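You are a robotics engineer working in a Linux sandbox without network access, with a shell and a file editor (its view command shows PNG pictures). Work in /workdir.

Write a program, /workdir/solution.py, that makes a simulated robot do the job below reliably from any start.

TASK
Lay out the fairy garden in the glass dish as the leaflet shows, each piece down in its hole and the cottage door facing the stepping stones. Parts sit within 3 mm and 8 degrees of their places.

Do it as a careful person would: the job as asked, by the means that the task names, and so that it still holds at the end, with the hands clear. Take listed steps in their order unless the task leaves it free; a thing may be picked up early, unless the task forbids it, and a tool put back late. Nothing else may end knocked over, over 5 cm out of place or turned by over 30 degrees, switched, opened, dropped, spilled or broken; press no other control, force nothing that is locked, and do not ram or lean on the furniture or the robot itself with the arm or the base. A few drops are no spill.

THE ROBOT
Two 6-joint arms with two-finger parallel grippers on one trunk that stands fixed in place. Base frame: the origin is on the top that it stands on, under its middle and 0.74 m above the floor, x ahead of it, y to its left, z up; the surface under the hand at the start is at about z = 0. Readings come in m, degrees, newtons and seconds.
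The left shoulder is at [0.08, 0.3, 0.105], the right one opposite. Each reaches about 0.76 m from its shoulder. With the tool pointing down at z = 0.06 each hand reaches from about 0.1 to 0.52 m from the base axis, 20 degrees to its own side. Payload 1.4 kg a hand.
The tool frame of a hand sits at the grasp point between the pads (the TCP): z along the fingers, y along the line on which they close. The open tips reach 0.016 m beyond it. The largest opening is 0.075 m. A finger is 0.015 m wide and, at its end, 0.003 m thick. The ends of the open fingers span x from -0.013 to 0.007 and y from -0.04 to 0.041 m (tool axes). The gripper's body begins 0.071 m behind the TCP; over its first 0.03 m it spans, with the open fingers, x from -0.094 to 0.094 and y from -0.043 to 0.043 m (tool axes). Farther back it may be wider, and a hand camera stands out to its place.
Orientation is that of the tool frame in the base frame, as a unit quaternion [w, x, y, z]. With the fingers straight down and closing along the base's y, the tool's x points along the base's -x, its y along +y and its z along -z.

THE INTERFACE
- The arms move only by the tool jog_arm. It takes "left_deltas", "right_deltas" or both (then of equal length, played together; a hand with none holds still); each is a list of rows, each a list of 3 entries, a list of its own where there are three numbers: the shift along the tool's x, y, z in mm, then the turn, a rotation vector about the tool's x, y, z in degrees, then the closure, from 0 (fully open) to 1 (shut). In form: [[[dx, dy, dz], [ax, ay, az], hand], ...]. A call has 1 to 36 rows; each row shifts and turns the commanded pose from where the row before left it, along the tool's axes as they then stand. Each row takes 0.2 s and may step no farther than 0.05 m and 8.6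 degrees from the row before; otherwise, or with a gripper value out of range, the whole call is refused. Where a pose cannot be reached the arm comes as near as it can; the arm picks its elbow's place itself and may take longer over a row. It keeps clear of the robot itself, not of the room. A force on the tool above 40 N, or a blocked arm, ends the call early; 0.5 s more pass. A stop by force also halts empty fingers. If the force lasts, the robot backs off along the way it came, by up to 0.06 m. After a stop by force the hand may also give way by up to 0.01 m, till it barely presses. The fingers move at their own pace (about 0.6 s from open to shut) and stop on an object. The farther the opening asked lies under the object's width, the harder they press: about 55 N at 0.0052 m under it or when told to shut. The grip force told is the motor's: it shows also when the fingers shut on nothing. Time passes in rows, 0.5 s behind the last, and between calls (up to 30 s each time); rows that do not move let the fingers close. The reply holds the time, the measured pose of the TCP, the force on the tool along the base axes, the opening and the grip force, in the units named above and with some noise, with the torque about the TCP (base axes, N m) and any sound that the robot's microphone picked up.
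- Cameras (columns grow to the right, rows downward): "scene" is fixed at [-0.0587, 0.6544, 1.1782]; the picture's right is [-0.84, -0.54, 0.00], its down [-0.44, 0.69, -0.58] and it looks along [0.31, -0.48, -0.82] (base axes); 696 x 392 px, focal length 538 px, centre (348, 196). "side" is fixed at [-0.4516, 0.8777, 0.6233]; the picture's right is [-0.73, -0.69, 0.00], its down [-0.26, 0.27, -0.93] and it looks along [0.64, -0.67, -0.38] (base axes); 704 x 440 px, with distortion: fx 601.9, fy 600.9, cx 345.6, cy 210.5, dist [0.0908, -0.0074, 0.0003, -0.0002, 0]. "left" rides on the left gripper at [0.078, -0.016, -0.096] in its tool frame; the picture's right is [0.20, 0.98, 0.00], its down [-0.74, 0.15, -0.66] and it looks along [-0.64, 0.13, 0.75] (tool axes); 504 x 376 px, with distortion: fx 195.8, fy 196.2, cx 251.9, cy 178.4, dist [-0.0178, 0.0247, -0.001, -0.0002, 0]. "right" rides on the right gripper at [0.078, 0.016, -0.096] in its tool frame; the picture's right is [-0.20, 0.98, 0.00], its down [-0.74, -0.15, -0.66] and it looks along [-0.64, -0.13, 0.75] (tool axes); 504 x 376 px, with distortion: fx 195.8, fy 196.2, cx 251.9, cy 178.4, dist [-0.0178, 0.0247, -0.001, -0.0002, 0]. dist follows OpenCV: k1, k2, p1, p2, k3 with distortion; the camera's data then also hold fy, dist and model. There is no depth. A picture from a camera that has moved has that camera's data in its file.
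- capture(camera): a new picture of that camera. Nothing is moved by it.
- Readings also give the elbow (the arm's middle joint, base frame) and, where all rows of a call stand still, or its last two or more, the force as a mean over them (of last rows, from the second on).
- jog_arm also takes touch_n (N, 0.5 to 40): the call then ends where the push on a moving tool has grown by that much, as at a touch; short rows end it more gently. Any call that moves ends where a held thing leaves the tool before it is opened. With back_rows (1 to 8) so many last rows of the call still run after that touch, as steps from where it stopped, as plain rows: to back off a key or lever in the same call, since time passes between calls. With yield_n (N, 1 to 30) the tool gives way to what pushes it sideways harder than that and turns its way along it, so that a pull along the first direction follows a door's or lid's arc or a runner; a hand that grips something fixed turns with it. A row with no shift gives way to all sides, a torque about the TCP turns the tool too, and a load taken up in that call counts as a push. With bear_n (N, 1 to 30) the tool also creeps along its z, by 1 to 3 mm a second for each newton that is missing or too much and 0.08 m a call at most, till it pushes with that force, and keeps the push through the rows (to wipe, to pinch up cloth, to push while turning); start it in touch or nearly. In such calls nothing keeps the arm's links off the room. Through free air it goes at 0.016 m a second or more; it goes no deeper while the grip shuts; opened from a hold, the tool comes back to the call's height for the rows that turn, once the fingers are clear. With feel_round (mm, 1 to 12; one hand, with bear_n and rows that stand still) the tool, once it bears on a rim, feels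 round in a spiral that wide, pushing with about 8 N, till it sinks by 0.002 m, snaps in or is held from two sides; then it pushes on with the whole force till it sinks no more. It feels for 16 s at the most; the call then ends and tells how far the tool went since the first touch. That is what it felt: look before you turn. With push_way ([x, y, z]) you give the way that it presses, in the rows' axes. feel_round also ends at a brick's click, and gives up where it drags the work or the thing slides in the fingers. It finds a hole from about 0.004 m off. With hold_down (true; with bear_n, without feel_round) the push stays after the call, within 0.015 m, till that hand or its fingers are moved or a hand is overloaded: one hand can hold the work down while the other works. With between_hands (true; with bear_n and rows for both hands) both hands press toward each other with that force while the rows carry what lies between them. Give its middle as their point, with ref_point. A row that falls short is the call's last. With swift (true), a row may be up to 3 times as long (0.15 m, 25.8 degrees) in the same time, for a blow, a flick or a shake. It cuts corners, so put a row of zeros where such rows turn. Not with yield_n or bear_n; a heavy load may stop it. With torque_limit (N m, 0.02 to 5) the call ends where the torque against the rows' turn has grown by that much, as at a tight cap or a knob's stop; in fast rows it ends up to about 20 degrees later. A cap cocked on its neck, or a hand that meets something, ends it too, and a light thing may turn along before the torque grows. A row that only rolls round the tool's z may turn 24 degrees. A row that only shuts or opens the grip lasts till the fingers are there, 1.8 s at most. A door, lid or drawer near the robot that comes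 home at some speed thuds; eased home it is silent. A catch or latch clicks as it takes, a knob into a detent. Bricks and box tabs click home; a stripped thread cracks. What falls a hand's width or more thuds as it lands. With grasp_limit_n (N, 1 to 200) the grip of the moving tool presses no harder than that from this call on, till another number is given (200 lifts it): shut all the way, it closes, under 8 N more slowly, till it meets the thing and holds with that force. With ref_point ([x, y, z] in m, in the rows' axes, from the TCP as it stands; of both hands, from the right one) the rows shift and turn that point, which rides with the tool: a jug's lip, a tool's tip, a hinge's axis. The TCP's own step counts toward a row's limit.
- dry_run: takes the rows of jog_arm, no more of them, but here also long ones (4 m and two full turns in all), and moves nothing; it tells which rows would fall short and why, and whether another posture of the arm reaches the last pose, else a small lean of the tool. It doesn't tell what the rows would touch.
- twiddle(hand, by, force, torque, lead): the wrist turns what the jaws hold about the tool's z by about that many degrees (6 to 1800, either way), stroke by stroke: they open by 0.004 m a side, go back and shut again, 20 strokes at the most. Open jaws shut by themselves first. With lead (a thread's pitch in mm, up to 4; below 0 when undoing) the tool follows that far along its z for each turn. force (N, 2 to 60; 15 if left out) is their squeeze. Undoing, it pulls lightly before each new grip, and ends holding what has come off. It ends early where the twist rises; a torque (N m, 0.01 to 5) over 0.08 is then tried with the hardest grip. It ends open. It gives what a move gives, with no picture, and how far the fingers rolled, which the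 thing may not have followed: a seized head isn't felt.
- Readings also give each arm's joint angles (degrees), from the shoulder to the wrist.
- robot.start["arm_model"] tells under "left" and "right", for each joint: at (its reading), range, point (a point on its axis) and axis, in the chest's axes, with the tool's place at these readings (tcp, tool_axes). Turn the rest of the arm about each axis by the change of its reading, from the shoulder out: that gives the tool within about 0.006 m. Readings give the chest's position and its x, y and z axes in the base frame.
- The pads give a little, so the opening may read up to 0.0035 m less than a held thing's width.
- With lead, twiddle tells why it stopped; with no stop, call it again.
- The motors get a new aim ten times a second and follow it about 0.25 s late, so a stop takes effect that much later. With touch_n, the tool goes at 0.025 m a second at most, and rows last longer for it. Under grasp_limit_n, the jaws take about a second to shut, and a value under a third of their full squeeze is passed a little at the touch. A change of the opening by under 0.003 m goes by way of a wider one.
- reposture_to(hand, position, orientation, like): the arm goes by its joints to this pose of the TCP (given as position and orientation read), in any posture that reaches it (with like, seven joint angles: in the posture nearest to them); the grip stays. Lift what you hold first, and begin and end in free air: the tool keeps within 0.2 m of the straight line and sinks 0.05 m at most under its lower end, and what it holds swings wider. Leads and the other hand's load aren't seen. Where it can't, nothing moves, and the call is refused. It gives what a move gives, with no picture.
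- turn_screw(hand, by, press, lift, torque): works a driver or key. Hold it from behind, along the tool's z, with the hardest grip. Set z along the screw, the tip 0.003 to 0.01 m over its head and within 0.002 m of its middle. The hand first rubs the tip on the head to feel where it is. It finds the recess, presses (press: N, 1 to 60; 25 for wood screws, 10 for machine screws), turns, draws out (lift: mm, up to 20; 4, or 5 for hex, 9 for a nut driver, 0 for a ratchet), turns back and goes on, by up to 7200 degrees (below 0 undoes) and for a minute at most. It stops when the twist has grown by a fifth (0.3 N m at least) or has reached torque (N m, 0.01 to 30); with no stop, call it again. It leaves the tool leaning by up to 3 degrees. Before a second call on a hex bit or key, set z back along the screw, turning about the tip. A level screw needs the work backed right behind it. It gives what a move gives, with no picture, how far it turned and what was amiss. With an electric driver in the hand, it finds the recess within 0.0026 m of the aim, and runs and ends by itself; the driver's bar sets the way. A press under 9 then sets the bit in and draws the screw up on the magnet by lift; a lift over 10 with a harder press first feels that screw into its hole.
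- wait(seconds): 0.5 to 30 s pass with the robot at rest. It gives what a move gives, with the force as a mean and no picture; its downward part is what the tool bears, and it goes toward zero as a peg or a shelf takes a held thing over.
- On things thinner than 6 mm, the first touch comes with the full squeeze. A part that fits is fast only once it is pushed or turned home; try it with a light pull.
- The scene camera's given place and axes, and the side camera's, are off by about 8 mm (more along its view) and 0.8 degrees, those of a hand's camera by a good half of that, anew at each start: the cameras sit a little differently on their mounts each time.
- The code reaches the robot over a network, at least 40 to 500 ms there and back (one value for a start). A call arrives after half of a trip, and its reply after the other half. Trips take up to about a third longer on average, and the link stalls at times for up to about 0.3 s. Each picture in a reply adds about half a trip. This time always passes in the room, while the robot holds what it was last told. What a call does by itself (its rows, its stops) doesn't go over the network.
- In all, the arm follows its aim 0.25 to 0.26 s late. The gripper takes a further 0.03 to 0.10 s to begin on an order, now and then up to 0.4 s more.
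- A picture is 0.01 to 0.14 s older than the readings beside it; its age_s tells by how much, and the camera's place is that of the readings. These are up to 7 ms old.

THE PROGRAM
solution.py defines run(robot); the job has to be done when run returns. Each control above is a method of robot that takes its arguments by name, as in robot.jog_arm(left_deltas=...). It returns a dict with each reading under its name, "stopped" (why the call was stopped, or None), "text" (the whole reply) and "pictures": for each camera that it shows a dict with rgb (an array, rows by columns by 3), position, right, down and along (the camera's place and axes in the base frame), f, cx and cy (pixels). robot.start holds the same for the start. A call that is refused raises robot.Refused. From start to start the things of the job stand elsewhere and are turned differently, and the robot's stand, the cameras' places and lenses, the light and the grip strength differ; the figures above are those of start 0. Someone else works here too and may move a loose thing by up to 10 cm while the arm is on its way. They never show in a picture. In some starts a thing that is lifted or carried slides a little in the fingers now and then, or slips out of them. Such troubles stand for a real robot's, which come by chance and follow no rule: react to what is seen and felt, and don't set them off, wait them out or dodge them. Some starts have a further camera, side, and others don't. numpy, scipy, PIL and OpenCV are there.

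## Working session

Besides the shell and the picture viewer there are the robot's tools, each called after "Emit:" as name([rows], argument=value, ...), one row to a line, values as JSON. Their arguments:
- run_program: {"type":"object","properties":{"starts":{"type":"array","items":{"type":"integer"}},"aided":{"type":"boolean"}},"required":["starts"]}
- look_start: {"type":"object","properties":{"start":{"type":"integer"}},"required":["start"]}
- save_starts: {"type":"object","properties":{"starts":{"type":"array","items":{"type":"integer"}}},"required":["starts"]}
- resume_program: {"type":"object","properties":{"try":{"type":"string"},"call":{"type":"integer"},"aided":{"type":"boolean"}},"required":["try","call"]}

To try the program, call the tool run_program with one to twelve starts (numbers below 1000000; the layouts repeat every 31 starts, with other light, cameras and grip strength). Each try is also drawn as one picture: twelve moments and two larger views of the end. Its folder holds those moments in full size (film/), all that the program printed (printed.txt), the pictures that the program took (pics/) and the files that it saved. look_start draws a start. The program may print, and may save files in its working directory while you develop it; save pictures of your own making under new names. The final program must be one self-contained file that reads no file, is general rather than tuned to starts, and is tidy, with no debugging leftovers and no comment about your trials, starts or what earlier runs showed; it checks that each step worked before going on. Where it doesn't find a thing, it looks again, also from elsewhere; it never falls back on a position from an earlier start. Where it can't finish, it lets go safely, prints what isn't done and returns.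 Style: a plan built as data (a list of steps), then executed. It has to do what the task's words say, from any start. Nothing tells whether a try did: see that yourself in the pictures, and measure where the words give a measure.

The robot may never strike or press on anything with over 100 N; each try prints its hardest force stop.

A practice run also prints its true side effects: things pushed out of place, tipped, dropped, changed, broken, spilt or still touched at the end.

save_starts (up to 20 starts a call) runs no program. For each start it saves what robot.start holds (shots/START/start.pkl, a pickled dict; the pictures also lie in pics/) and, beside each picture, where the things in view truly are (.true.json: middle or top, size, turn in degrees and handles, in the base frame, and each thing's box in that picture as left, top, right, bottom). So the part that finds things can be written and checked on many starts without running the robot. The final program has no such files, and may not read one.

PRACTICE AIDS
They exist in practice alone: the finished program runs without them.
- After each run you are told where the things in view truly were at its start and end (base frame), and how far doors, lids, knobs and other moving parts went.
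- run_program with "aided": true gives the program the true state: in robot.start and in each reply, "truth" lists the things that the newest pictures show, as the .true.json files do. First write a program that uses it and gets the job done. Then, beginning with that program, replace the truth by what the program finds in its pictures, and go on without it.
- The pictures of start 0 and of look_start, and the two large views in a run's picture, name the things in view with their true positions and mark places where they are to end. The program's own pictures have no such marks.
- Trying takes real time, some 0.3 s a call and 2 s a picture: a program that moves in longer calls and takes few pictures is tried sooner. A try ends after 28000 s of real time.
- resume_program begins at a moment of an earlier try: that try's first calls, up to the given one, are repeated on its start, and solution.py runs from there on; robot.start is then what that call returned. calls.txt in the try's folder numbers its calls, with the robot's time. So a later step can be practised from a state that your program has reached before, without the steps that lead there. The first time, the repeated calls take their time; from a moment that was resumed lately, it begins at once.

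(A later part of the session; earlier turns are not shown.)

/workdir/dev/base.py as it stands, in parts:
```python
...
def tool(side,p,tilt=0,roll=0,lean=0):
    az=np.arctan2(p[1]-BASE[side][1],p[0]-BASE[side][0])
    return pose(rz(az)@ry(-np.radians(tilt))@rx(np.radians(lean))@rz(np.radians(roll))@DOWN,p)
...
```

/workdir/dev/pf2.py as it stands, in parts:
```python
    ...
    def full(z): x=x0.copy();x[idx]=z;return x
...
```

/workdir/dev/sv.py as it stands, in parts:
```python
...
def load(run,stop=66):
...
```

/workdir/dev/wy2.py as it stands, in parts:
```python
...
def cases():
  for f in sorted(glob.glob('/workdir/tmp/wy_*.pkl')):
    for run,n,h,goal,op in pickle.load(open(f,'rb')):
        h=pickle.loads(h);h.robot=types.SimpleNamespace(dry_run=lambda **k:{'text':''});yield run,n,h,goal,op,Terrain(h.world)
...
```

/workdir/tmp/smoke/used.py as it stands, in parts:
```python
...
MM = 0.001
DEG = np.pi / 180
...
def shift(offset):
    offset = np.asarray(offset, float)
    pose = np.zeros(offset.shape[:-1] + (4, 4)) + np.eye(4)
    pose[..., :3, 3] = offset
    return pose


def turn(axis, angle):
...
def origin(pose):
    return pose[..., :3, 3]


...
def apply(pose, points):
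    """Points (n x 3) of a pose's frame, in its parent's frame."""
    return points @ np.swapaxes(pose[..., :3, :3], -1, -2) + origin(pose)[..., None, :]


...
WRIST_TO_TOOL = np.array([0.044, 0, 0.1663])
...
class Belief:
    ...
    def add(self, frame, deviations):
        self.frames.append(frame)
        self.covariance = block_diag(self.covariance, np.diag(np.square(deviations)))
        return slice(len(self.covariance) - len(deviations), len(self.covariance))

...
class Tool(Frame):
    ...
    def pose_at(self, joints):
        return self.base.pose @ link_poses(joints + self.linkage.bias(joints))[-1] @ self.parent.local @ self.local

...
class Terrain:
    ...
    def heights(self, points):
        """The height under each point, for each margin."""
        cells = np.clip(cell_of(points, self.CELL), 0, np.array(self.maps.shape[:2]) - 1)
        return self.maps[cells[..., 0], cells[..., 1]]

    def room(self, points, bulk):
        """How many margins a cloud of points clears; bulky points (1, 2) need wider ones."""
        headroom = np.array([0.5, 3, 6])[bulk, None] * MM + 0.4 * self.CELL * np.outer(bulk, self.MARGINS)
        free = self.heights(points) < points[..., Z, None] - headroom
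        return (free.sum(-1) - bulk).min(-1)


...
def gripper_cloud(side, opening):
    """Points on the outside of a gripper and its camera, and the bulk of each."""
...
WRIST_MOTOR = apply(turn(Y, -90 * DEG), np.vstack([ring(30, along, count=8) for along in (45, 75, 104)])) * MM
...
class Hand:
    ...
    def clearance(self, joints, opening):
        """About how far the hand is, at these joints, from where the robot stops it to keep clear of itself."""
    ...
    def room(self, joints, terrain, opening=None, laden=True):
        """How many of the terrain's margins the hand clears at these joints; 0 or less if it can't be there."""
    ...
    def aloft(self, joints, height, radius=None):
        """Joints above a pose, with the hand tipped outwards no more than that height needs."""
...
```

```bash
cd /workdir && cat src/p7*.py src/p8*.py src/p9*.py
```

```text
# -------------------------------------------------------------------------------- routes

PAD = np.array([-1, 0, 10]) * MM  # the point of the tool that pinches
TIPS = np.array([(6, 0, 17), (-7.5, 0, 17)]) * MM
REGRASP_COST = 7.0
# Ways to get at a piece in a tight spot, the plain one first: coming along the fingers and not from above; pinching
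# with an edge of the pads; standing to one side, so that the nearer finger slides the piece out as it closes.
KNACKS = tuple(itertools.product((0, 1), (0, -1, 1), (0, -1, 1)))
Grasp = namedtuple("Grasp", "cost pose approach opening hold")
Route = namedtuple("Route", "cost hand grasp width goal", defaults=(None,) * 4)
NO_ROUTE = Route(np.inf)
# Where a piece is to go: its pose within `base` (None is the table), and how deep it sinks in there.
Goal = namedtuple("Goal", "name base local depth")


def goal_pose(goal):
    return goal.base.pose @ goal.local if goal.base else goal.local


def alike(kind, pose):
    """All poses in which a piece looks the same as in this one."""
    if kind.yaws:
        return pose @ turn(Z, np.array(kind.yaws) * DEG)
    return pose @ turn(Z, np.arctan2(pose[Z, Y], pose[Z, X]) + np.arange(0, 360, 12) * DEG)


def open_for(width):
    return min(width + 17 * MM, WIDE_OPEN)


def between_pads(local, hold):
    """A piece's pose in the hand once the pads have squared and centred it, if it was meant to be held as in `hold`."""
    normal, pad = unit(hold[:3, Y] * (1, 1, 0)), apply(hold, PAD[None])
    pinched = apply(local, pad - pad @ normal * normal)[0]
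    squared = nudged(np.eye(4), np.r_[np.cross(local[:3, :3] @ normal, (0, 1, 0)), 0, 0, 0])
    return shift(pinched * (1, 0, 1)) @ squared @ shift(-pinched) @ local


def pose_costs(hand, poses, terrain, opening, lift):
    """How awkward each tool pose is, where the hand must also get away by that lift; infinite if it can't be."""
    flat, lifted = poses.reshape(-1, 4, 4), (shift(lift) @ poses).reshape(-1, 4, 4)
    costs = np.full(len(flat), np.inf)
    keep = np.flatnonzero((flat[:, Z, Z] < -0.4) & (abs(flat[:, Z, Y]) < 0.3))
    joints, above = hand.tool.joints_for(flat[keep]), hand.tool.joints_for(lifted[keep])
    slack = np.minimum(joint_room(joints), joint_room(above)) / DEG
    elbow = np.minimum(joints[:, 2], above[:, 2]) / DEG
    usable = slack > 2
    keep, joints, slack, elbow = keep[usable], joints[usable], slack[usable], elbow[usable]
    room = hand.room(joints, terrain, opening, laden=False).clip(0, 5)
    leeway = np.minimum(hand.clearance(joints, opening), hand.clearance(above[usable], opening)) / MM
    tilt = np.arccos(-flat[keep, Z, Z].clip(-1, 1)) / DEG
    costs[keep] = (np.array([np.inf, 15, 5, 2, 0.6, 0])[room] + (tilt / 20) ** 2 + 0.1 * joints[:, 5] ** 2
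                   + np.interp(slack, (2, 4, 10), (5, 0.9, 0)) + np.interp(elbow, (26, 40, 68), (2, 0.5, 0))
                   + np.interp(leeway, (-8, 0, 6, 14), (14, 6, 1.5, 0), left=np.inf))
    for pose in hand.shunned if len(keep) else ():
        rise = flat[keep, Z, 3] - pose[Z, 3]
        for angle, cost in ((30, 6), (8, 14)):
            costs[keep] += cost * near(raised(pose, rise), flat[keep], 12 * MM + 0.7 * abs(rise), angle * DEG)
    return costs.reshape(poses.shape[:-2])


def grasps(hand, kind, pose, grip, terrain, knacks):
    """The best way for a hand to take a piece that has this pose, for each way of holding it by that grip."""
    stands = alike(kind, pose)
    if pose[Z, Z] < np.cos(12 * DEG) and not kind.yaws:
        stands = stands[np.argsort(abs(stands[:, Z, Y]))[:6]]
    under = terrain.heights(apply(pose, kind.shape.centre[None]) + ring(9 * MM, 0, count=8))[:, 0]
    floor = max(apply(pose, kind.shape.corners)[:, Z].min(), under.min())
    pitches, width = np.arange(grip.pitches[0], grip.pitches[1] + 1, 5) * DEG, grip.width * MM
    slides = pose[Z, 3] + pose[Z, Z] * grip.height * MM < 20 * MM
    for flip, (axial, edge, side) in itertools.product((0, 180) if len(kind.yaws) == 1 else (0,), knacks):
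        pinches = PAD + np.outer(4.5 * edge + 2.8 * abs(edge) * np.sin(2 * pitches), (MM, 0, 0))
        holds = shift(grip.height * MM * UP) @ turn(Z, (grip.angle + flip) * DEG) @ turn(Y, np.pi + pitches) @ shift(-pinches)
        aside = np.array([0, side * slides * (WIDE_OPEN - open_for(width)) / 2, 0])
        opening = open_for(width + 2 * length(aside))
        poses = stands[:, None] @ holds @ shift(aside)
        poses = raised(poses, np.maximum(floor + 1.2 * MM - apply(poses, TIPS)[..., Z].min(-1), 0))
        lines = np.where(axial, poses[..., :3, Z] / np.minimum(poses[..., Z, Z, None], -0.4), UP)
        costs = grip.cost + 3 * (axial + abs(edge) + abs(side)) + pose_costs(hand, poses, terrain, opening, 30 * MM * lines)
        for k, ranking in enumerate(costs.T.argsort()[:, :2]):
            for best in ranking[np.isfinite(costs[ranking, k])]:
                hold = inverse(stands[best]) @ poses[best, k] @ shift(-aside)
                yield Grasp(costs[best, k], poses[best, k], lines[best, k], opening, hold)


def releases(hand, kind, holds, width, goal, terrain):
    """For each hold, the tool poses that leave the piece at its goal, and their costs."""
    place = goal_pose(goal)
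    poses = alike(kind, place)[:, None] @ holds
    rim = apply(place, kind.shape.corners)[:, Z].min() + goal.depth
    short = np.maximum(rim + 2 * MM - apply(poses, TIPS)[..., Z].min(-1), 0)
    costs = pose_costs(hand, raised(poses, short), terrain, width + 10 * MM, (goal.depth + 12 * MM) * UP)
    excess = (short - max(goal.depth - 2 * MM, 4 * MM)) / MM
    return poses, 1.5 * costs + 0.2 * short / MM + np.interp(excess, (-1, 0, 1.3), (0, 1, 40), right=np.inf)


def direct_routes(hands, kind, pose, goals, terrain, knacks=KNACKS[:1]):
    """The cheapest way to take a piece from this pose to each goal in one grasp."""
    best = [NO_ROUTE] * len(goals)
    for grip, hand in itertools.product(kind.grips, hands):
        promising = any(route.cost > grip.cost for route in best)
        found = list(grasps(hand, kind, pose, grip, terrain, knacks)) if promising else []
        admitted = lru_cache(lambda i: hand.admits(found[i].pose, found[i].approach, found[i].opening))
        for k, goal in enumerate(goals if found else ()):
            holds = np.array([grasp.hold for grasp in found])
            costs = [grasp.cost for grasp in found] + releases(hand, kind, holds, grip.width * MM, goal, terrain)[1].min(0)
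            for i in costs.argsort()[:60]:
                if costs[i] < best[k].cost and admitted(i):
                    best[k] = Route(costs[i], hand, found[i], grip.width * MM, goal)
    return best


def free_places(piece, terrain, rest):
    """Free places on the table where a piece can rest that way between two grasps."""
    rest = shift(-piece.centre_at(rest) * (1, 1, 0) - apply(rest, piece.shape.corners)[:, Z].min() * UP) @ rest
    spots = grid(np.arange(0.12, 0.45, 0.02), np.arange(-0.45, terrain.table_end, 0.02), [0])
    around = np.vstack([ring(piece.shape.radius * part, 3 * MM, count=10) for part in (0.4, 1)])
    spots = spots[terrain.room(spots[:, None] + around, np.zeros(len(around), int)) >= 4]
    chosen = []
    for wanted in ((0.22, 0, 0), (0.32, 0, 0), (0.14, 0, 0), (0.25, 0.1, 0), (0.25, -0.1, 0), (0.2, 0.16, 0),
                   (0.2, -0.16, 0), (0.32, 0.3, 0), (0.32, -0.3, 0), (0.22, 0.5, 0), (0.4, 0.5, 0), piece.centre):
        if len(spots):
            chosen.append(spots[length(spots - wanted).argmin()])
            spots = spots[length(spots - chosen[-1]) > 0.04]
    sweep = 360 if rest[Z, Z] < 0.9 else 360 / len(piece.kind.yaws) if piece.kind.yaws else 1
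    return [Goal(None, None, shift(spot) @ turn(Z, yaw * DEG) @ rest, 0.0) for spot in chosen for yaw in np.arange(0, sweep, 45)]


def plan_route(hands, piece, goal, terrain, stopovers):
    """The first leg of the best way to a goal: straight there, or to a stopover for a new grasp.

    A fallen piece that can't be stood up from where it lies is first laid where it can.
    """
    def by_way_of(places, onward, best):
        firsts = direct_routes(hands, piece.kind, piece.pose, places, terrain, knacks)
        for first in sorted(firsts, key=lambda route: route.cost):
            if first.cost + REGRASP_COST < best.cost:
                cost = first.cost + REGRASP_COST + onward(goal_pose(first.goal))
                best = first._replace(cost=cost) if cost < best.cost else best
        return best

    def to_goal(pose):
        direct, = direct_routes(hands, piece.kind, pose, [goal], terrain)
        return min(direct.cost, 40 + 100 * length(origin(pose) - (0.25, 0, 0)))

    def to_stand(pose):
        stands = [Goal(None, None, shift(piece.centre_at(pose) * (1, 1, 0)) @ turn(Z, yaw * DEG), 0.0)
                  for yaw in (range(0, 360, 45) if piece.kind.yaws else [0])]
        direct, *others = direct_routes(hands, piece.kind, pose, [goal, *stands], terrain)
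        return min(direct.cost, *(REGRASP_COST + other.cost for other in others))

    for knacks in (KNACKS[:1], KNACKS):
        route, = direct_routes(hands, piece.kind, piece.pose, [goal], terrain, knacks)
        if route.cost > REGRASP_COST + 1:
            route = by_way_of(stopovers(piece), to_goal, route)
        if route.hand is None and piece.tilt > 12 * DEG:
            route = by_way_of(free_places(piece, terrain, piece.pose), to_stand, route)
        if route.cost < 18:
            break
    return route
# --------------------------------------------------------------------------------- skills

# Stances (swing, radius, height, tilt, roll) high above everything, from which a hand sees its side.
SURVEY = ((0, 0.2, 0.165, 2, 0), (-5, 0.25, 0.17, 5, 70), (35, 0.22, 0.165, 3, 100), (60, 0.2, 0.165, 2, 15),
          (75, 0.32, 0.21, 17, -15), (40, 0.3, 0.2, 12, 70), (30, 0.33, 0.21, 17, 10), (0, 0.33, 0.2, 15, -10),
          (-35, 0.33, 0.21, 17, 10), (-65, 0.2, 0.165, 2, 15), (-90, 0.18, 0.16, 3, 80), (-82, 0.19, 0.16, 3, -60),
          (-70, 0.3, 0.2, 12, -10), (-40, 0.3, 0.2, 12, -70), (0, 0.24, 0.17, 5, -100))
PARKED = (25, 0.22, 0.24, 20, 0)
# Points of the dish that the last check looks at, and from which side.
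INSPECTION = ((-60, -20, 215), (-50, 10, 150), (0, -10, 270), (60, -20, 325), (50, 10, 30))
# Where a piece is offered to its hole, one try after the other, in units of the hole's play.
OFFERS = np.vstack([np.zeros((3, 3)), ring(1.1, 0, count=3), -ring(1.1, 0, count=3), ring(2.1, 0, count=9)])


def persist(action, *arguments, tries=3):
    """Run an action until it ends without a setback; returns whether it did."""
    for _ in range(tries):
        try:
            action(*arguments)
            return True
        except Setback as setback:
            print(f"Setback: {setback}.")
    return False


class Gardener:
    """Carries out the steps of a plan with both hands."""

    def __init__(self, robot, plan):
        self.robot, self.plan = robot, plan
        self.world = World([step.piece for step in plan])
        self.hands = [Hand(robot, self.world, side) for side in SHOULDER]
        self.cameras = {name: Frame(self.world.belief, None, camera_pose(data), spread(0.5, 0.5, 7, 7))
                        for name, data in robot.start["pictures"].items() if name not in SHOULDER}
        self.surveys = 0
        self.route = None  # that of the piece taken last
        self.tight = False  # whether the piece at hand can only be had from close to other things
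        self.retry = False  # whether a failed delivery may be tried again with the same grasp

    def terrain(self, *without):
        return Terrain(self.world, without, self.tight)

    def park(self, busy=None):
        for hand in self.hands:
            parked = hand.stance(*PARKED)
            if hand is not busy and abs(hand.aim - parked).max() > DEG:
                hand.travel(parked, self.terrain())

    # --- looking

    def overview(self):
        return [Picture(self.robot.capture(camera=name)["pictures"][name], camera) for name, camera in self.cameras.items()]

    def survey(self):
        """Look over the whole table, from other stances each time."""
        for hand in self.hands:
            hand.drive(hand.aloft(hand.joints, 0.17), hand.stance(*PARKED))
        pictures = self.overview()
        variation = np.array([8, 0, 0, 0, 20]) * np.sin(2 * self.surveys)
        self.surveys += 1
        for hand in self.hands:
            for stance in SURVEY:
                hand.drive(*[hand.stance(*(stance + variation))] * 2)
                pictures.append(hand.look())
                hand.see_fingers(pictures[-1])
            hand.drive(hand.stance(*PARKED))
        self.world.take_stock(pictures, FOUND)
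        self.world.map_clutter(pictures)

    def views(self, point, bearings, distance, hands):
        """Pictures of a point from about these sides, by whichever hand gets there best; none where no hand does."""
        for bearing in bearings:
            terrain = self.terrain()
            (cost, joints), hand = min(((hand.vantage(point, bearing, distance, terrain), hand) for hand in hands),
                                       key=lambda option: option[0][0])
            if np.isfinite(cost):
                self.park(hand)
                if persist(hand.travel, joints, terrain, tries=1):
                    yield hand.look()

    def search(self, thing):
        """Look for a thing round its last place, and then everywhere."""
        print(f"Looking for the {thing.name}.")
        if thing.ever_seen:
            bearings = (np.array([180, 90, 270, 0]) + 35 * len(thing.false_leads[1:])) * DEG
            pictures = list(self.views(thing.centre, bearings, 0.24, self.hands))
            self.park()
            self.world.take_stock(pictures + self.overview(), SURE)
        if not thing.known and self.surveys < 8:
            self.survey()
        thing.vain_searches = 0 if thing.known else thing.vain_searches + 1
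        log("  searched", thing.name, thing.known, versus(thing))  # DEV

    # --- taking

    @staticmethod
    def above(hand, pose, line, distances=(0.065, 0.05, 0.04, 0.03)):
        """Joints back from a pose along a line, at the first of the distances that is within easy reach."""
        options = hand.tool.joints_for(raised(pose, np.array(distances), unit(line)))
        return options[np.argmax(np.minimum(joint_room(options), 3 * DEG) + 0.1 * np.minimum(options[:, 2], 36 * DEG)
                                 + 5 * np.minimum(hand.clearance(options, hand.width), 12 * MM))]

    def sight(self, hand, piece):
        """Look at the piece that the hand is about to take, and at its neighbours.

        If a search has already confirmed it after a miss, the fingers will tell whether it is there.
        """
        picture, before = hand.look(), piece.pose
        score = self.world.observe(picture, piece)
        log("  sight", piece.name, score, change(before, piece.pose) / spread(1, 1, 1, 1), versus(piece))  # DEV
        if (score or 0) < FOUND and not piece.misses_at(piece.pose):
< truncated lines 272-314 >
...cture = hand.look()
        before = piece.local  # DEV
        piece.loosen(0.1 * piece.freedom)
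        held = self.world.observe(picture, piece, still=hand.grip < 6 * MM)
        base = self.world.observe(picture, goal.base) if goal.base else None
        if goal.base in self.world.pieces:
            self.world.observe(picture, self.world.dish, still=True, weight=0.3)
        self.world.review(picture, piece.centre, [piece, goal.base])
        log("  watch", np.array([held, base], float) * 100, change(before, piece.local) / spread(1, 1, 1, 1), versus(piece, goal.base))  # DEV
        if base is not None and base < MISSING:
            goal.base.known = False
            raise Setback(f"the {goal.base.name} is not where it was")

    def bring(self, hand, piece, goal):
        """Carry a held piece over its goal; returns the goal, turned the way that suits the hand."""
        for _ in range(3):
            terrain = self.terrain()
            poses, costs = releases(hand, piece.kind, inverse(piece.local)[None], hand.width, goal, terrain)
            if not np.isfinite(costs.min()):
                raise Setback(f"the {piece.name} can't be set down the way it is held")
            planned = poses[costs.argmin(), 0]
            goal = goal._replace(local=goal.local @ inverse(goal_pose(goal)) @ planned @ piece.local)
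            hand.travel(self.above(hand, raised(planned, goal.depth), UP, (0.03, 0.022, 0.016, 0.012)), terrain)
            self.watch(hand, piece, goal)
            if near(planned, goal_pose(goal) @ inverse(piece.local), 8 * MM, 5 * DEG):
                return goal
        raise Setback(f"the {piece.name} keeps shifting in the fingers")

    def insert(self, hand, piece, goal):
        """Offer a held piece to its hole until it sinks in, and push it home; returns the goal as it was met."""
        def target(height):
            return shift(offer - drift + (goal.depth + height) * UP) @ goal_pose(goal) @ inverse(piece.local)

        play = 1.1 * MM if piece.name == "chimney" else 2 * MM
        drift = np.zeros(3)  # how the hand veers on its way down
        goal = self.bring(hand, piece, goal)
        for count, offer in enumerate(OFFERS * play):
            if count < 3 or count % 2:
                planned = target(6 * MM)
                hand.hover(planned, origin(piece.local), 3 * MM)
                self.watch(hand, piece, goal)
                if not near(planned, target(6 * MM), 8 * MM, 5 * DEG):
                    goal = self.bring(hand, piece, goal)
            hand.hover(target(4 * MM), origin(piece.local), 0.45 * play)
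            rim = target(0)[Z, 3]
            reach = min(goal.depth, apply(target(-goal.depth), TIPS)[:, Z].min() - goal_pose(goal)[Z, 3])
            for _ in range(2):
                hand.sink(rim - goal.depth - 12 * MM, 8 * MM)
                sunk = rim - hand.pose[Z, 3]
                log("   landed", count, "%.1f of %.1f" % (sunk / MM, reach / MM), change(piece.pose, goal_pose(goal)) / spread(1, 1, 1, 1), hand.force, versus(piece, goal.base))  # DEV
                if goal.depth == 0 and sunk > 10 * MM:
                    hand.rise(40 * MM)
                    raise hand.balk(hand.pose, f"feels no table under the {piece.name}")
                if goal.depth == 0 or sunk > max(0.6 * reach, 2 * MM):
                    return goal
                if sunk < 2.5 * MM:
                    break
            drift += 0.35 * (origin(piece.pose) - origin(goal_pose(goal)) - offer).clip(-3 * MM, 3 * MM) * (1, 1, 0)
            self.world.feel(piece, goal.base, -np.clip(sunk, -4 * MM, 3 * MM))
            hand.rise(14 * MM + max(sunk, 0))
        self.retry = False
        raise hand.balk(hand.pose, f"does not get the {piece.name} into its hole")

    def let_go(self, hand):
        hand.relax()
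        terrain = self.terrain()
        openings = [min(hand.width + extra * MM, WIDE_OPEN) for extra in (24, 16, 10, 6)]
        rooms = [min(hand.room(hand.joints[None], terrain, opening, laden=False)[0], 3) for opening in openings]
        hand.load.put(hand.pose @ hand.load.local, spread(2, 3, 2, 2))
        hand.load = None
        hand.jaws(openings[np.argmax(rooms)])

    def verify(self, hand, piece):
        """Look at a piece that the hand has set down; at one in its seat, from two sides."""
        side = np.cross(origin(hand.camera.pose) - piece.centre, UP)
        side *= np.sign(side @ -self.world.dish.pose[:3, Y])
        bearings = [np.arctan2(side[Y], side[X])] if piece.seat else []
        scores = []
        for picture in itertools.chain([hand.look()], self.views(piece.centre, bearings, 0.17, [hand])):
            self.world.observe(picture, self.world.dish)
            scores.append(self.world.observe(picture, piece))
            log("  verify", scores[-1], piece.home, change(piece.seat.local, piece.local) / spread(1, 1, 1, 1) if piece.seat else "", versus(piece, piece.parent))  # DEV
        piece.known = min((score for score in scores if score is not None), default=0) >= FOUND

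    def deliver(self, hand, goal):
        piece = hand.load
        try:
            goal = self.insert(hand, piece, goal)
            self.let_go(hand)
        finally:
            # Whether let go or slipped out, a piece that left the hand over its goal is first sought there.
            if not hand.load and length((piece.centre - piece.centre_at(goal_pose(goal)))[:2]) < 0.015:
                known = piece.known
                doubt = spread(1, 1.2, 0.8, 0.8) if goal.name else IN_SLOT if goal.base else spread(0.05, 3, 1.5, 0.1)
                piece.put(goal.local, doubt, goal.base, goal if goal.name else None)
                piece.known = known
        hand.rise(45 * MM)
        self.verify(hand, piece)

    def stopovers(self, piece):
        """Places where a piece can stand and wait for a new grasp."""
        if piece.name != "fence":
            return free_places(piece, self.terrain(piece), np.eye(4))
        holder = self.world.holder
        return [Goal(None, holder, slot, 9 * MM) for slot in HOLDER_SLOTS
                if holder.known and not self.world.taken(piece, holder.pose @ slot)]

    def put_aside(self, hand):
        """Stand a held piece on a free place, or else leave it where it was taken."""
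        piece, terrain = hand.load, self.terrain()
        goals = self.stopovers(piece)
        costs = [releases(hand, piece.kind, inverse(piece.local)[None], hand.width, goal, terrain)[1].min()
                 + 10 * length(origin(goal_pose(goal)) - piece.centre) for goal in goals]
        if np.isfinite(costs).any():
            persist(self.deliver, hand, goals[np.argmin(costs)], tries=1)
        if hand.load:
            pose, line = self.route.grasp.pose, self.route.grasp.approach
            hand.travel(self.above(hand, pose, line), terrain)
            hand.approach = line
            hand.hover(raised(pose, 12 * MM, line), PAD, 2 * MM)
            hand.sink(pose[Z, 3], 6 * MM)
            self.let_go(hand)
            piece.known = False
            hand.rise(45 * MM)

    # --- steps

    def goal_of(self, step):
        if step.seat in HOLES:
            x, y, depth = HOLES[step.seat][:3]
            return Goal(step.seat, self.world.dish, shift(np.array([x, y, SOIL - depth]) * MM), depth * MM)
        name, height, depth = MOUNTS[step.seat]
        base = next(piece for piece in self.world.pieces if piece.name == name)
        return Goal(step.seat, base, shift(height * MM * UP), depth * MM)

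    def piece_for(self, step):
        """The piece that a step is about; of twins, the one on the same side as the step's hole."""
        pieces = [piece for piece in self.world.pieces if piece.name == step.piece]
        seated = {piece.seat.name: piece for piece in pieces if piece.seat}
        if step.seat in seated:
            return seated[step.seat]
        loose = sorted((piece for piece in pieces if not piece.seat), key=lambda piece: piece.centre[Y])
        steps = sorted((other for other in self.plan if other.piece == step.piece and other.seat not in seated),
                       key=lambda other: goal_pose(self.goal_of(other))[Y, 3])
        return loose[steps.index(step)]

    def done(self, step):
        return self.piece_for(step).home

    def ready(self, goal):
        """Whether what a goal builds on is in its place, for all that is known."""
        return goal.base is self.world.dish or goal.base.home or not goal.base.known

    def way_aside(self, piece, point, terrain):
        """The best route that takes a piece to a free place well away from a point."""
        places = [place for place in self.stopovers(piece) if length(origin(goal_pose(place)) - point) > 0.125]
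        routes = direct_routes(self.hands, piece.kind, piece.pose, places, terrain)
        return min(routes, key=lambda route: route.cost, default=NO_ROUTE)

    def next_move(self, piece, goal):
        """What to move next, and how: the piece itself, or one of the fewest others that keep the hands from it."""
        def route_without(others):
            terrain = self.terrain(piece, *others)
            if self.ready(goal):
                return plan_route(self.hands, piece, goal, terrain, self.stopovers)
            return self.way_aside(piece, piece.centre, terrain)

        def distance(other):
            return min(length(other.centre - point) for point in (piece.centre, origin(goal_pose(goal))))

        in_the_way = self.world.riders(piece)
        if not in_the_way:
            self.tight = False
            route = route_without([])
            if route.cost > 20:
                self.tight = True
                bolder = route_without([])
                self.tight = bolder.cost + 5 < route.cost
                route = bolder if self.tight else route
            if route.hand:
                return piece, route
            crowd = [other for other in self.world.others(piece) if other in self.world.pieces and distance(other) < 0.12]
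            crowd.sort(key=lambda other: (other.home, distance(other)))
            in_the_way = crowd if crowd and route_without(crowd).hand else []
            for spared in in_the_way[::-1]:
                rest = [other for other in in_the_way if other is not spared]
                in_the_way = rest if rest and route_without(rest).hand else in_the_way
        for other in in_the_way:
            top = [other, *self.world.riders(other)][-1]
            route = self.way_aside(top, piece.centre, self.terrain(top))
            if route.hand:
                return top, route
        if piece.misses_at(piece.pose) < 3:
            piece.call_in_question()
        raise Setback(f"no hand can take the {piece.name} where it lies")

    def advance(self, piece, goal):
        """Take a piece one leg of the way to its goal."""
        for thing in (self.world.dish, *self.world.pieces):
            needed = thing in (piece, goal.base, self.world.dish)
            if not thing.known and (thing.vain_searches < 6 if needed else self.surveys < 3):
                self.search(thing)
            if needed and not thing.known:
                raise Setback(f"the {thing.name} is nowhere to be seen")
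        if self.route and self.route.hand.load:
            if self.retry:
                self.retry = False
                self.deliver(self.route.hand, self.route.goal)
            else:
                self.put_aside(self.route.hand)
        elif not piece.home:
            piece, route = self.next_move(piece, goal)
            log("ROUTE", piece.name, route.hand.side, "cost %.1f tilt %.0f width %.0f" % (route.cost, np.arccos(-route.grasp.pose[2, 2] * .99999) / DEG, route.width / MM), route.goal.name, route.hand.tool.joints_for(route.grasp.pose) / DEG)  # DEV
            self.fetch(piece, route)
            self.deliver(route.hand, route.goal)

    def place(self, step):
        """Carry out a step. While what it builds on is not ready, its piece is only taken off the dish."""
        piece, goal = self.piece_for(step), self.goal_of(step)
        for _ in range(12):
            if piece.home or not self.ready(goal) and self.world.support(piece.centre[None], piece)[0] < SOIL * MM:
                return
            if not persist(self.advance, piece, goal, tries=1) and not piece.known and piece.vain_searches > 2:
                return

    def inspect(self):
        """Look at the whole garden from several sides, and again at each piece that leaves a doubt."""
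        def look_at(point, *bearings):
            facing = np.arctan2(dish.pose[Y, X], dish.pose[X, X])
            for picture in self.views(point, facing + np.array(bearings) * DEG, 0.19, self.hands):
                self.world.observe(picture, dish)
                for seated in scores:
                    score = self.world.observe(picture, seated) if length(seated.centre - point) < 0.1 else None
                    scores[seated] += [] if score is None else [score]

        dish = self.world.dish
        scores = {piece: [] for piece in self.world.pieces if piece.seat}
        for x, y, bearing in INSPECTION if scores else ():
            look_at(apply(dish.pose, np.array([[x, y, SOIL + 15]]) * MM)[0], bearing)
        for piece in scores:
            if not piece.home or max(scores[piece], default=0) < FOUND:
                look_at(piece.centre, 240, 0, 120)
            if scores[piece]:
                piece.known = max(scores[piece]) >= FOUND
            log("  inspect", piece.name, piece.home, len(scores[piece]), change(piece.seat.local, piece.local) / spread(1, 1, 1, 1), versus(piece, piece.parent))  # DEV

    def withdraw(self):
        """Set down whatever is still held and take the hands clear."""
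        for hand in self.hands:
            if hand.load:
                self.put_aside(hand)
        self.park()
# ----------------------------------------------------------------------------------- plan

Step = namedtuple("Step", "piece seat")
PLAN = [
    Step("pond", "pond"),
    Step("stone", "door stone"),
    Step("stone", "gate stone"),
    Step("cottage", "cottage"),
    Step("roof", "cottage top"),
    Step("chimney", "roof peg"),
    Step("yellow toadstool", "right toadstool"),
    Step("red toadstool", "left toadstool"),
    Step("red toadstool", "front toadstool"),
    Step("fern", "left fern"),
    Step("fern", "right fern"),
    Step("moss", "moss"),
    Step("fence", "left fence"),
    Step("fence", "right fence"),
]


def run(robot):
    gardener = Gardener(robot, PLAN)
    persist(gardener.survey)
    work(gardener)  # DEV
def work(gardener):  # DEV
    for _ in range(3):
        for step in PLAN:
            gardener.place(step)
        persist(gardener.inspect)
        if all(map(gardener.done, PLAN)):
            break
    persist(gardener.withdraw)
    for step in PLAN:
        if not gardener.done(step):
            print(f"Not done: the {step.piece} is not in its place ({step.seat}).")
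```

```bash
cd /workdir && cat dev/wy.py dev/wy2.py dev/at.py dev/build.py dev/one.py dev/ed.py dev/lg dev/sm.py
```

```text
# collect travels from runs -> tmp/wy_RUN.pkl (only the troubled ones)
from core import *
import types,io,contextlib,os,re,copy
from rec import *
for run in sys.argv[1:]:
    run,stop=run.split(':')
    m=sys.modules['used']=types.ModuleType('used');exec(compile(open(f'/workdir/runs/{run}/used.py').read(),'used','exec'),m.__dict__)
    R=Replay(run,int(stop));m._R[0]=R;got=[];wt=m.Hand.way_to;flag=[]
    m.log=lambda *a:flag.append(a[0])
    def f(s,goal,terrain,opening):
        flag.clear();n=R.n;r=wt(s,goal,terrain,opening)
        if flag or not r:
            rb=s.robot;s.robot=None;got.append((run,n,pickle.dumps(s),goal,opening));s.robot=rb
        return r
    m.Hand.way_to=f
    try:
        with contextlib.redirect_stdout(io.StringIO()): m._run(R)
    except End: pass
    pickle.dump(got,open(f'/workdir/tmp/wy_{run}.pkl','wb'))
from core import *
import core,types
sys.modules['used']=core
def cases():
  for f in sorted(glob.glob('/workdir/tmp/wy_*.pkl')):
    for run,n,h,goal,op in pickle.load(open(f,'rb')):
        h=pickle.loads(h);h.robot=types.SimpleNamespace(dry_run=lambda **k:{'text':''});yield run,n,h,goal,op,Terrain(h.world)
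if __name__=='__main__':
  for run,n,h,goal,op,T in cases():
    msg=[];core.log=lambda *a:msg.append(a[1:]);t=time.time()
    way=h.way_to(goal,T,op);t=time.time()-t;s=''
    if way:
        J=np.vstack([np.linspace(a,b,2+int(abs(b-a).max()/(2*DEG))) for a,b in itertools.pairwise([h.joints,*way])])
        c=h.clearance(J,op)*1000;r=h.room(J,T,op);s=f'n{len(way)} c {c[0]:.0f}/{c.min():.0f}/{c[-1]:.0f} room {r[0]}/{r.min()}/{r[-1]}'
    print(run[9:],n,h.side[0],(origin(h.pose)*1000).round(),(origin(h.tool.pose_at(goal))*1000).round(),s,[int(m[0]) for m in msg],'%.1fs'%t)
# state of a run at a call, in the classes of the present code
from core import *
import core,types,io,contextlib,os
from rec import *
def at(run,stop):
    f=f'/workdir/tmp/at_{run}_{stop}.pkl'
    if not os.path.exists(f):
        m=sys.modules['used']=types.ModuleType('used');exec(compile(open(f'/workdir/runs/{run}/used.py').read(),'used','exec'),m.__dict__)
        R=Replay(run,stop);m._R[0]=R;got=[];init=m.Gardener.__init__
        m.Gardener.__init__=lambda s,*a:(got.append(s),init(s,*a))[1]
        try:
            with contextlib.redirect_stdout(io.StringIO()): m._run(R)
        except End: pass
        G=got[0];G.robot=None;G.route=G.route if hasattr(G.route,"grasp") else None
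        for h in G.hands: h.robot=None
        pickle.dump(G,open(f,'wb'))
    sys.modules['used']=core;G=pickle.load(open(f,'rb'));W0=World([s.piece for s in PLAN])
    for t,t0 in zip(G.world.things,W0.things): t.kind=KINDS[t.name];t.__dict__={**t0.__dict__,**t.__dict__}
    G.world.__dict__={**W0.__dict__,**G.world.__dict__}
    for h in G.hands: h.robot=types.SimpleNamespace(dry_run=lambda **k:{'text':''})
    G.tight=False
    return G
def named(G,n): return [p for p in G.world.things if n in p.name]
def show(r): return f"{r.hand.side} cost {r.cost:.1f} w{r.width/MM:.0f} {r.goal.name or (origin(goal_pose(r.goal))*1000).round()} {(r.hand.tool.joints_for(r.grasp.pose)/DEG).round()} line {r.grasp.approach}" if r.hand else 'none'
if __name__=='__main__':
    G=at(sys.argv[1],int(sys.argv[2]))
    for t in G.world.things: print(t.name,t.known,t.home,(t.centre*1000).round(),round(t.tilt/DEG))
import glob,sys
s='\n\n'.join(open(f).read() for f in sorted(glob.glob('/workdir/src/p*.py')))
dev=s+'\n\n'+open('/workdir/dev/devtail.py').read()
open('/workdir/tmp/built.py','w').write(dev)
if 'only' not in sys.argv: open('/workdir/solution.py','w').write(''.join(l for l in s.splitlines(True) if '# DEV' not in l) if 'final' in sys.argv else dev)
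def run(robot):
    from rec import Rec
    import shutil
    so=sys.stdout;sys.stdout=open('out.txt','w',buffering=1);_R[0]=Rec(robot);shutil.copy('/workdir/tmp/built.py','used.py')
    G=Gardener(_R[0],PLAN);G.survey();p=G.piece_for(PLAN[5])
    goal=G.stopovers(p)[0];n=0;Gardener.ready=lambda s,g:True
    while n<5 and length((p.centre-origin(goal.local))[:2])>.02: persist(G.advance,p,goal,tries=1);n+=1
    sys.stdout=so
def sub(f,a,b,n=1):
    f=find(f);s=open(f).read();assert a in s,(f,a);assert n==0 or s.count(a)==1,('many',a);open(f,'w').write(s.replace(a,b))
def between(f,a,b,new):
    f=find(f);s=open(f).read();i=s.index(a);j=s.index(b,i+1) if b else len(s);open(f,'w').write(s[:i]+new+s[j:])
def find(f):
    import glob
    return f if '/' in f else glob.glob(f'/workdir/src/{f}_*.py')[0]
#!/bin/bash
# lg RUN from to [grep -v pattern]
awk -v a=$2 -v b=$3 '{if($1~/^[0-9]+$/)n=$1; if(n>=a&&n<=b)print}' /workdir/runs/$1/out.txt | uniq | grep -Ev "${4:-^$}" | sed -E 's/ +/ /g; s/\[ /[/g; s/-0\.0 /0 /g; s/([[ ])0\.0/\10/g' | cut -c1-${5:-170}
import sys,glob,re
for run in sys.argv[1:]:
  for d in sorted(glob.glob(f'/workdir/runs/{run}*')):
    print('==',d.split('/')[-1]);last=None;n=0;call=''
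    out=[];seen={}
    for l in open(d+'/out.txt'):
        m=re.match(r'(\d+) ',l)
        if m: call=m[1]
        if m and not re.search('STOPPED|gone|  width|searched',l): continue
        if l.startswith('  '): continue
        key=re.sub(r'^\d+ +','',l.strip())[:170]
        k2=re.sub(r'[-\d. ]+','',key)
        if k2 in seen: seen[k2].append(call)
        else: seen[k2]=[call];out.append((key,seen[k2]))
    for k,c in out: print(' ',','.join(c[:5])+(f'..x{len(c)}' if len(c)>5 else ''),k.replace('Setback with the ','! '))
```

```bash
cd /workdir && sed -n 100,160p src/p8*.py && python dev/build.py only && python dev/wy2.py
```

```text
        return options[np.argmax(np.minimum(joint_room(options), 3 * DEG) + 0.1 * np.minimum(options[:, 2], 36 * DEG)
                                 + 5 * np.minimum(hand.clearance(options, hand.width), 12 * MM))]

    def sight(self, hand, piece):
        """Look at the piece that the hand is about to take, and at its neighbours.

        If a search has already confirmed it after a miss, the fingers will tell whether it is there.
        """
        picture, before = hand.look(), piece.pose
        score = self.world.observe(picture, piece)
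        log("  sight", piece.name, score, change(before, piece.pose) / spread(1, 1, 1, 1), versus(piece))  # DEV
        if (score or 0) < FOUND and not piece.misses_at(piece.pose):
            piece.call_in_question()
            raise Setback(f"the {piece.name} is not where it was")
        self.world.review(picture, piece.centre, [piece])
        if not near(before, piece.pose, 9 * MM, 12 * DEG):
            raise Setback(f"the {piece.name} stands otherwise than it seemed")

    def fetch(self, piece, route):
        hand, line, hold = route.hand, route.grasp.approach, inverse(piece.pose) @ route.grasp.pose
        self.park(hand)
        hand.travel(self.above(hand, route.grasp.pose, line), self.terrain(), route.grasp.opening)
        hand.approach = line
        self.sight(hand, piece)
        hand.hover(raised(piece.pose @ hold, 20 * MM, line), PAD, 3 * MM)
        self.sight(hand, piece)
        level = (piece.pose @ hold)[Z, 3]
        for _ in range(3):
            hand.hover(raised(piece.pose @ hold, 7 * MM, unit(line)), PAD, 1.2 * MM)
            hand.sink(level, 8 * MM)
            log("   down", _, change(hand.pose, piece.pose @ hold) / spread(1, 1, 1, 1), versus(piece))  # DEV
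            if hand.pose[Z, 3] > level - 1.1 * MM:
                break
        if hand.pose[Z, 3] > level + 4 * MM:
            raise hand.balk(hand.pose, f"does not get down to the {piece.name}")
        hand.relax()
        hand.jaws(0)
        if not max(route.width - 6 * MM, 1.5 * MM) < hand.width < route.width + 4 * MM:
            log("   width", hand.width / MM)  # DEV
            hand.jaws(open_for(route.width))
            piece.call_in_question()
            raise hand.balk(hand.pose, f"did not close on the {piece.name}")
        piece.put(between_pads(inverse(hand.pose) @ piece.pose, hold), piece.freedom * 0, hand.tool)
        piece.loosen(np.array([1 * DEG, 2 * DEG, 0.7 * DEG * bool(piece.kind.yaws), 1 * MM, 0.6 * MM, 0.8 * MM]))
        hand.load, hand.grip = piece, hand.width
        self.world.table_end = max(self.world.table_end, piece.centre[Y])
        self.route, self.retry = route._replace(grasp=route.grasp._replace(pose=hand.pose)), True
        log("   held", hand.width / MM, change(inverse(hold), piece.local) / spread(1, 1, 1, 1), versus(piece))  # DEV
        hand.rise(34 * MM)

    # --- placing

    def watch(self, hand, piece, goal):
        """Look at a held piece and at what it is to go into. A flat piece shows only its edge, which tells little."""
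        picture = hand.look()
        before = piece.local  # DEV
        piece.loosen(0.1 * piece.freedom)
        held = self.world.observe(picture, piece, still=hand.grip < 6 * MM)
        base = self.world.observe(picture, goal.base) if goal.base else None
        if goal.base in self.world.pieces:
            self.world.observe(picture, self.world.dish, still=True, weight=0.3)
13 124 l [250. 113. 122.] [495. 480.  73.] n3 c 119/113/113 room 5/4/5 [1] 0.2s
13 135 l [495. 477.  52.] [216. 108. 103.] n3 c 132/83/83 room 4/4/5 [1] 0.1s
13 243 r [  91. -139.   55.] [309. 102. 123.] n3 c 22/22/125 room 0/0/5 [3] 0.2s
13 262 l [265. 400. 248.] [-10.  74.  89.]  [] 0.2s
13 263 l [265. 400. 248.] [-10.  74.  89.]  [] 0.2s
13 263 l [265. 400. 248.] [-10.  75.  89.]  [] 0.2s
13 263 l [265. 400. 248.] [-9. 80. 86.]  [] 0.2s
13 263 l [265. 400. 248.] [-11.  75.  89.]  [] 0.2s
13 263 l [265. 400. 248.] [-11.  78.  88.]  [] 0.2s
13 280 l [-9. 80. 51.] [310. 106. 169.]  [] 0.2s
13 281 l [-10.  79. 101.] [310. 106. 169.]  [] 0.2s
13 282 l [-10.  79. 101.] [305.  99. 169.]  [] 0.1s
13 282 l [-10.  79. 101.] [218. 475.  51.]  [] 0.2s
28 226 l [ 49. -90.  48.] [339.  88. 170.]  [] 0.2s
28 227 l [ 49. -90.  99.] [339.  88. 170.]  [] 0.2s
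5 232 l [289. 137. 126.] [  36. -114.   93.]  [] 0.1s
5 233 l [308. 108. 151.] [  36. -114.   93.] n3 c 143/14/20 room 5/1/2 [1] 0.1s
5 249 l [  35. -114.   51.] [306. 104. 141.]  [] 0.1s
5 250 l [  36. -113.   97.] [306. 104. 141.]  [] 0.1s
5 251 l [  35. -112.   95.] [306. 104. 141.]  [] 0.1s
5 251 l [  35. -112.   95.] [ 117. -110.   57.] n3 c 15/15/51 room 1/1/5 [1] 0.1s
5 292 r [299. 110. 160.] [ 156. -382.   76.]  [] 0.2s
5 302 r [ 174. -396.   47.] [ 163. -368.   72.]  [] 0.1s
5 303 r [ 154. -381.  128.] [ 163. -368.   72.]  [] 0.1s
5 347 r [ 151. -380.   81.] [ 163. -374.   72.]  [] 0.1s
5 376 r [ 146. -383.   54.] [307. 104. 170.]  [] 0.2s
```

```bash
cd /workdir && cat > dev/wy3.py <<'E'
from wy2 import *
def parts(h,J,T,op):
    pts,bulk=gripper_cloud(h.side,round(op/MM));P=h.tool.pose_at(J)
    W=P@shift(-WRIST_TO_TOOL)@turn(Z,-J[:,5])@turn(X,-J[:,4])
    return T.room(apply(P,pts),bulk),T.room(apply(W,WRIST_MOTOR),np.full(len(WRIST_MOTOR),2)),h.clearance(J,op)*1000
seen=set()
for run,n,h,goal,op,T in cases():
    if (run,n) in seen: continue
    seen.add((run,n))
    a,b,c=parts(h,np.array([h.joints,goal]),T,op)
    print(run[9:],n,h.side[0],h.load and h.load.name,'hand',a,'motor',b,'clr',c.round(),(h.joints/DEG).round(),(goal/DEG).round())
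E
python dev/wy3.py
```

```text
13 124 l None hand [5 5] motor [5 5] clr [119. 113.] [-47.   1. 104.  78. -21. -88.] [21. 54. 39. 82.  3. 25.]
13 135 l stone hand [4 5] motor [5 5] clr [132.  83.] [20. 52. 46. 76.  3. 25.] [-49.  -3. 112.  64.  -2. -10.]
13 243 r roof hand [4 5] motor [0 5] clr [ 22. 125.] [ 92. -11. 131.  63.   3. -35.] [  66.   40.   52.   85.    5. -114.]
13 262 l None hand [5 0] motor [5 4] clr [81. 10.] [ 25. -13.  89.  84.  -1.  -1.] [-122.  -14.  127.   66.  -10.  101.]
13 263 l None hand [5 0] motor [5 4] clr [80. 10.] [ 25. -13.  89.  84.  -0.   0.] [-122.  -14.  127.   66.  -10.  101.]
13 280 l chimney hand [3 5] motor [5 5] clr [ 10. 161.] [-138.  -26.  155.   39.  -34.  113.] [-14.   3. 105.  72.  34. -97.]
13 281 l chimney hand [2 5] motor [5 5] clr [ 25. 161.] [-137.  -31.  146.   53.  -34.  114.] [-14.   3. 105.  72.  34. -97.]
13 282 l chimney hand [2 5] motor [5 5] clr [ 25. 127.] [-137.  -31.  146.   53.  -33.  113.] [-62.   1. 107.  71. -35.  97.]
28 226 l chimney hand [5 5] motor [5 5] clr [ 38. 172.] [-82.  36.  77.  71.   9. -66.] [-49.  11.  85.  80. -11. 109.]
28 227 l chimney hand [5 5] motor [5 5] clr [ 43. 172.] [-82.  35.  67.  81.   9. -65.] [-49.  11.  85.  80. -11. 109.]
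5 232 l None hand [5 2] motor [5 5] clr [124.  20.] [-33. -12. 117.  58. -12. -76.] [-89.  39.  59.  82.  -3. -46.]
5 233 l None hand [5 2] motor [5 5] clr [143.  20.] [ -24.    1.  102.   75.   13. -112.] [-89.  39.  59.  82.  -3. -46.]
5 249 l roof hand [2 5] motor [5 5] clr [ 21. 135.] [-89.  39.  68.  74.  -3. -47.] [-35.  17.  82.  81.  -3. -33.]
5 250 l roof hand [1 5] motor [5 5] clr [ 15. 135.] [-88.  35.  63.  79.  -3. -46.] [-35.  17.  82.  81.  -3. -33.]
5 251 l roof hand [1 5] motor [5 5] clr [ 15. 135.] [-88.  35.  64.  79.  -3. -46.] [-35.  17.  82.  81.  -3. -33.]
5 292 r None hand [5 0] motor [ 5 -2] clr [137.  16.] [ 66.  34.  53.  68.   6. -36.] [-19.   5. 128.  79.  15. -22.]
5 302 r None hand [-2 -2] motor [-2  2] clr [23. 16.] [-20.  -0. 132.  65.  16. -23.] [ -5.   7. 130.  78.  17. -23.]
5 303 r None hand [ 5 -2] motor [5 2] clr [ 4. 16.] [-13. -17. 125.  84.  21. -13.] [ -5.   7. 130.  78.  17. -23.]
5 347 r None hand [ 2 -2] motor [-2 -2] clr [16. 16.] [-16.  -2. 130.  78.  15. -26.] [-10.   9. 128.  79.  17. -21.]
5 376 r chimney hand [3 5] motor [-2  5] clr [ 16. 112.] [-13.   9. 133.  73.  19. -24.] [  77.   30.   70.   68.   39. -104.]
```

```bash
cd /workdir && cat > dev/wy4.py <<'E'
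from wy2 import *
def parts(h,J,T,op):
    pts,bulk=gripper_cloud(h.side,round(op/MM));P=h.tool.pose_at(J)
    W=P@shift(-WRIST_TO_TOOL)@turn(Z,-J[:,5])@turn(X,-J[:,4])
    return T.room(apply(P,pts),bulk),T.room(apply(W,WRIST_MOTOR),np.full(len(WRIST_MOTOR),2)),h.clearance(J,op)*1000,P,pts,bulk
for run,n,h,goal,op,T in cases():
    if f'{run[9:]}:{n}' not in sys.argv: continue
    for radius in (None,.3):
      for height in (.105,.18):
        way=[h.aloft(h.joints,height,radius),h.aloft(goal,height,radius),goal]
        J=np.vstack([np.linspace(a,b,2+int(abs(b-a).max()/(2*DEG))) for a,b in itertools.pairwise([h.joints,*way])])
        a,b,c,P,pts,bulk=parts(h,J,T,op);k=a.argmin()
        r=np.array([T.room(apply(P[k],pts[i:i+1]),bulk[i:i+1]) for i in range(len(pts))]);i=r.argmin()
        print(radius,height,len(J),'hand',a.min(),k,(origin(P[k])*1000).round(),(pts[i]*1000).round(),(apply(P[k],pts[i:i+1])*1000).round(),T.heights(apply(P[k],pts[i:i+1]))[0],'motor',b.min(),'clr',c.min().round(),c.argmin())
E
python dev/wy4.py 28:226 5:249 13:262 13:280
```

```text
None 0.105 80 hand -2 60 [115.  72. 137.] [ -94.   60. -110.] [[ 17.  10. 243.]] [1. 1. 1. 1. 1. 1. 1.] motor -2 clr 5.0 74
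None 0.18 87 hand -2 61 [107.  76. 195.] [-94.  60. -68.] [[ 10.  17. 261.]] [1. 1. 1. 1. 1. 1. 1.] motor -2 clr 8.0 84
0.3 0.105 91 hand -2 66 [123.   7. 136.] [ -94.  -12. -110.] [[ 14.  19. 231.]] [1. 1. 1. 1. 1. 1. 1.] motor -2 clr -20.0 72
0.3 0.18 100 hand -2 66 [123.  13. 196.] [ -94.   12. -110.] [[ 16.   1. 294.]] [1. 1. 1. 1. 1. 1. 1.] motor -2 clr -22.0 79
None 0.105 118 hand -1 37 [81. 99. 88.] [-94.  50. -68.] [[ -8.  40. 155.]] [0.09 1.   1.   1.   1.   1.   1.  ] motor -2 clr 9.0 2
None 0.18 128 hand -1 46 [ 81.  99. 147.] [-94.  50. -68.] [[ -9.  40. 214.]] [0.09 1.   1.   1.   1.   1.   1.  ] motor -2 clr 7.0 2
0.3 0.105 120 hand -2 4 [-17.  56.  72.] [ 94.   0. -82.] [[ -2.  30. 193.]] [1. 1. 1. 1. 1. 1. 1.] motor -2 clr -22.0 33
0.3 0.18 127 hand -2 4 [-17.  63.  80.] [ 94.   0. -82.] [[ -4.  36. 201.]] [1. 1. 1. 1. 1. 1. 1.] motor -2 clr -10.0 37
None 0.105 99 hand -1 16 [ 77. -71. 110.] [ 94.   0. -82.] [[  6. -33. 205.]] [0.09 1.   1.   1.   1.   1.   1.  ] motor 5 clr 31.0 16
None 0.18 100 hand -2 11 [ 56. -85. 179.] [  94.    0. -112.] [[-14. -38. 299.]] [1. 1. 1. 1. 1. 1. 1.] motor 5 clr 37.0 13
0.3 0.105 105 hand -2 5 [ 51. -51.  78.] [ 94.   0. -82.] [[-24. -33. 175.]] [1. 1. 1. 1. 1. 1. 1.] motor 5 clr -14.0 9
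0.3 0.18 108 hand -2 6 [ 52. -57. 111.] [ 94.   0. -82.] [[-23. -34. 208.]] [1. 1. 1. 1. 1. 1. 1.] motor 5 clr 5.0 10
None 0.105 34 hand -1 5 [  49. -111.  107.] [  94.    0. -112.] [[-31. -41. 207.]] [0. 1. 1. 1. 1. 1. 1.] motor 5 clr 15.0 3
None 0.18 42 hand -2 6 [  35. -118.  148.] [  94.    0. -112.] [[-43. -32. 237.]] [1. 1. 1. 1. 1. 1. 1.] motor 5 clr 11.0 8
0.3 0.105 47 hand -2 3 [ 37. -94.  66.] [ 94.   0. -82.] [[-40. -30. 141.]] [1. 1. 1. 1. 1. 1. 1.] motor 5 clr -20.0 6
0.3 0.18 49 hand -2 3 [ 37. -98.  80.] [ 94.   0. -82.] [[-40. -33. 153.]] [1. 1. 1. 1. 1. 1. 1.] motor 5 clr -21.0 10
```

```bash
cd /workdir && python -c "
import cv2,glob
a=cv2.imread('start0/pics/000_side.png');b=cv2.imread('start0/pics/000_scene.png')
print(a.shape,b.shape)
import numpy as np
b=cv2.resize(b,(704,396))
cv2.imwrite('tmp/v.png',np.vstack([a,b]))"; grep -n "0.02, y" -B3 -A1 runs/029_start5/used.py; grep -n "def room" -A22 runs/029_start5/used.py | sed -n 24,60p
```

```text
(440, 704, 3) (392, 696, 3)
1212-        x, y = np.indices(heights.shape) * self.CELL + TABLE[0, 0, :2, None, None]
1213-        heights[np.hypot(x - 0.06, abs(y) - 0.3) < 0.045] = 0.1
1214-        heights[np.hypot(x, y) < 0.05] = 0.09
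1215:        heights[(np.hypot(x + 0.02, y) < 0.04) | (x > self.WALL)] = 1
1216-        for thing in world.things:
--
1439:    def room(self, joints, terrain, opening=None, laden=True):
1440-        """How many of the terrain's margins the hand clears at these joints; 0 or less if it can't be there."""
1441-        opening = self.width if opening is None else opening
1442-        points, bulk = gripper_cloud(self.side, round(opening / MM))
1443-        if self.load and laden:
1444-            corners = apply(self.load.local, self.load.shape.edges.point[::4])
1445-            points, bulk = np.vstack([points, corners]), np.r_[bulk, np.ones(len(corners), int)]
1446-        room = np.zeros(len(joints), int)
1447-        possible = joint_room(joints) > 2 * DEG
1448-        if possible.any():
1449-            cloud = apply(self.tool.pose_at(joints[possible]), points)
1450-            room[possible] = np.minimum(terrain.room(cloud, bulk), self.leeway(joints[possible], opening))
1451-        return room
1452-
1453-    def stance(self, swing, radius, height, tilt, roll=0, lean=0):
1454-        """Joints for a pose given round the shoulder, in degrees and metres; outwards is positive."""
1455-        pose = (turn(Z, self.mirror * swing * DEG) @ shift((radius, 0, height - SHOULDER[self.side][Z]))
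1456-                @ turn(Y, -tilt * DEG) @ turn(X, lean * DEG) @ turn(Z, self.mirror * roll * DEG) @ turn(Y, np.pi))
1457-        return joint_angles(pose)
1458-
1459-    def vantage(self, point, bearing, distance, terrain):
1460-        """Joints from which the camera sees a point past the fingers, from about that side, and their cost."""
1461-        veer, slant, farther, roll = grid((0, -25, 25, -50, 50, -90, 90, -135, 135, 180), (50, 38, 26, 12),
```

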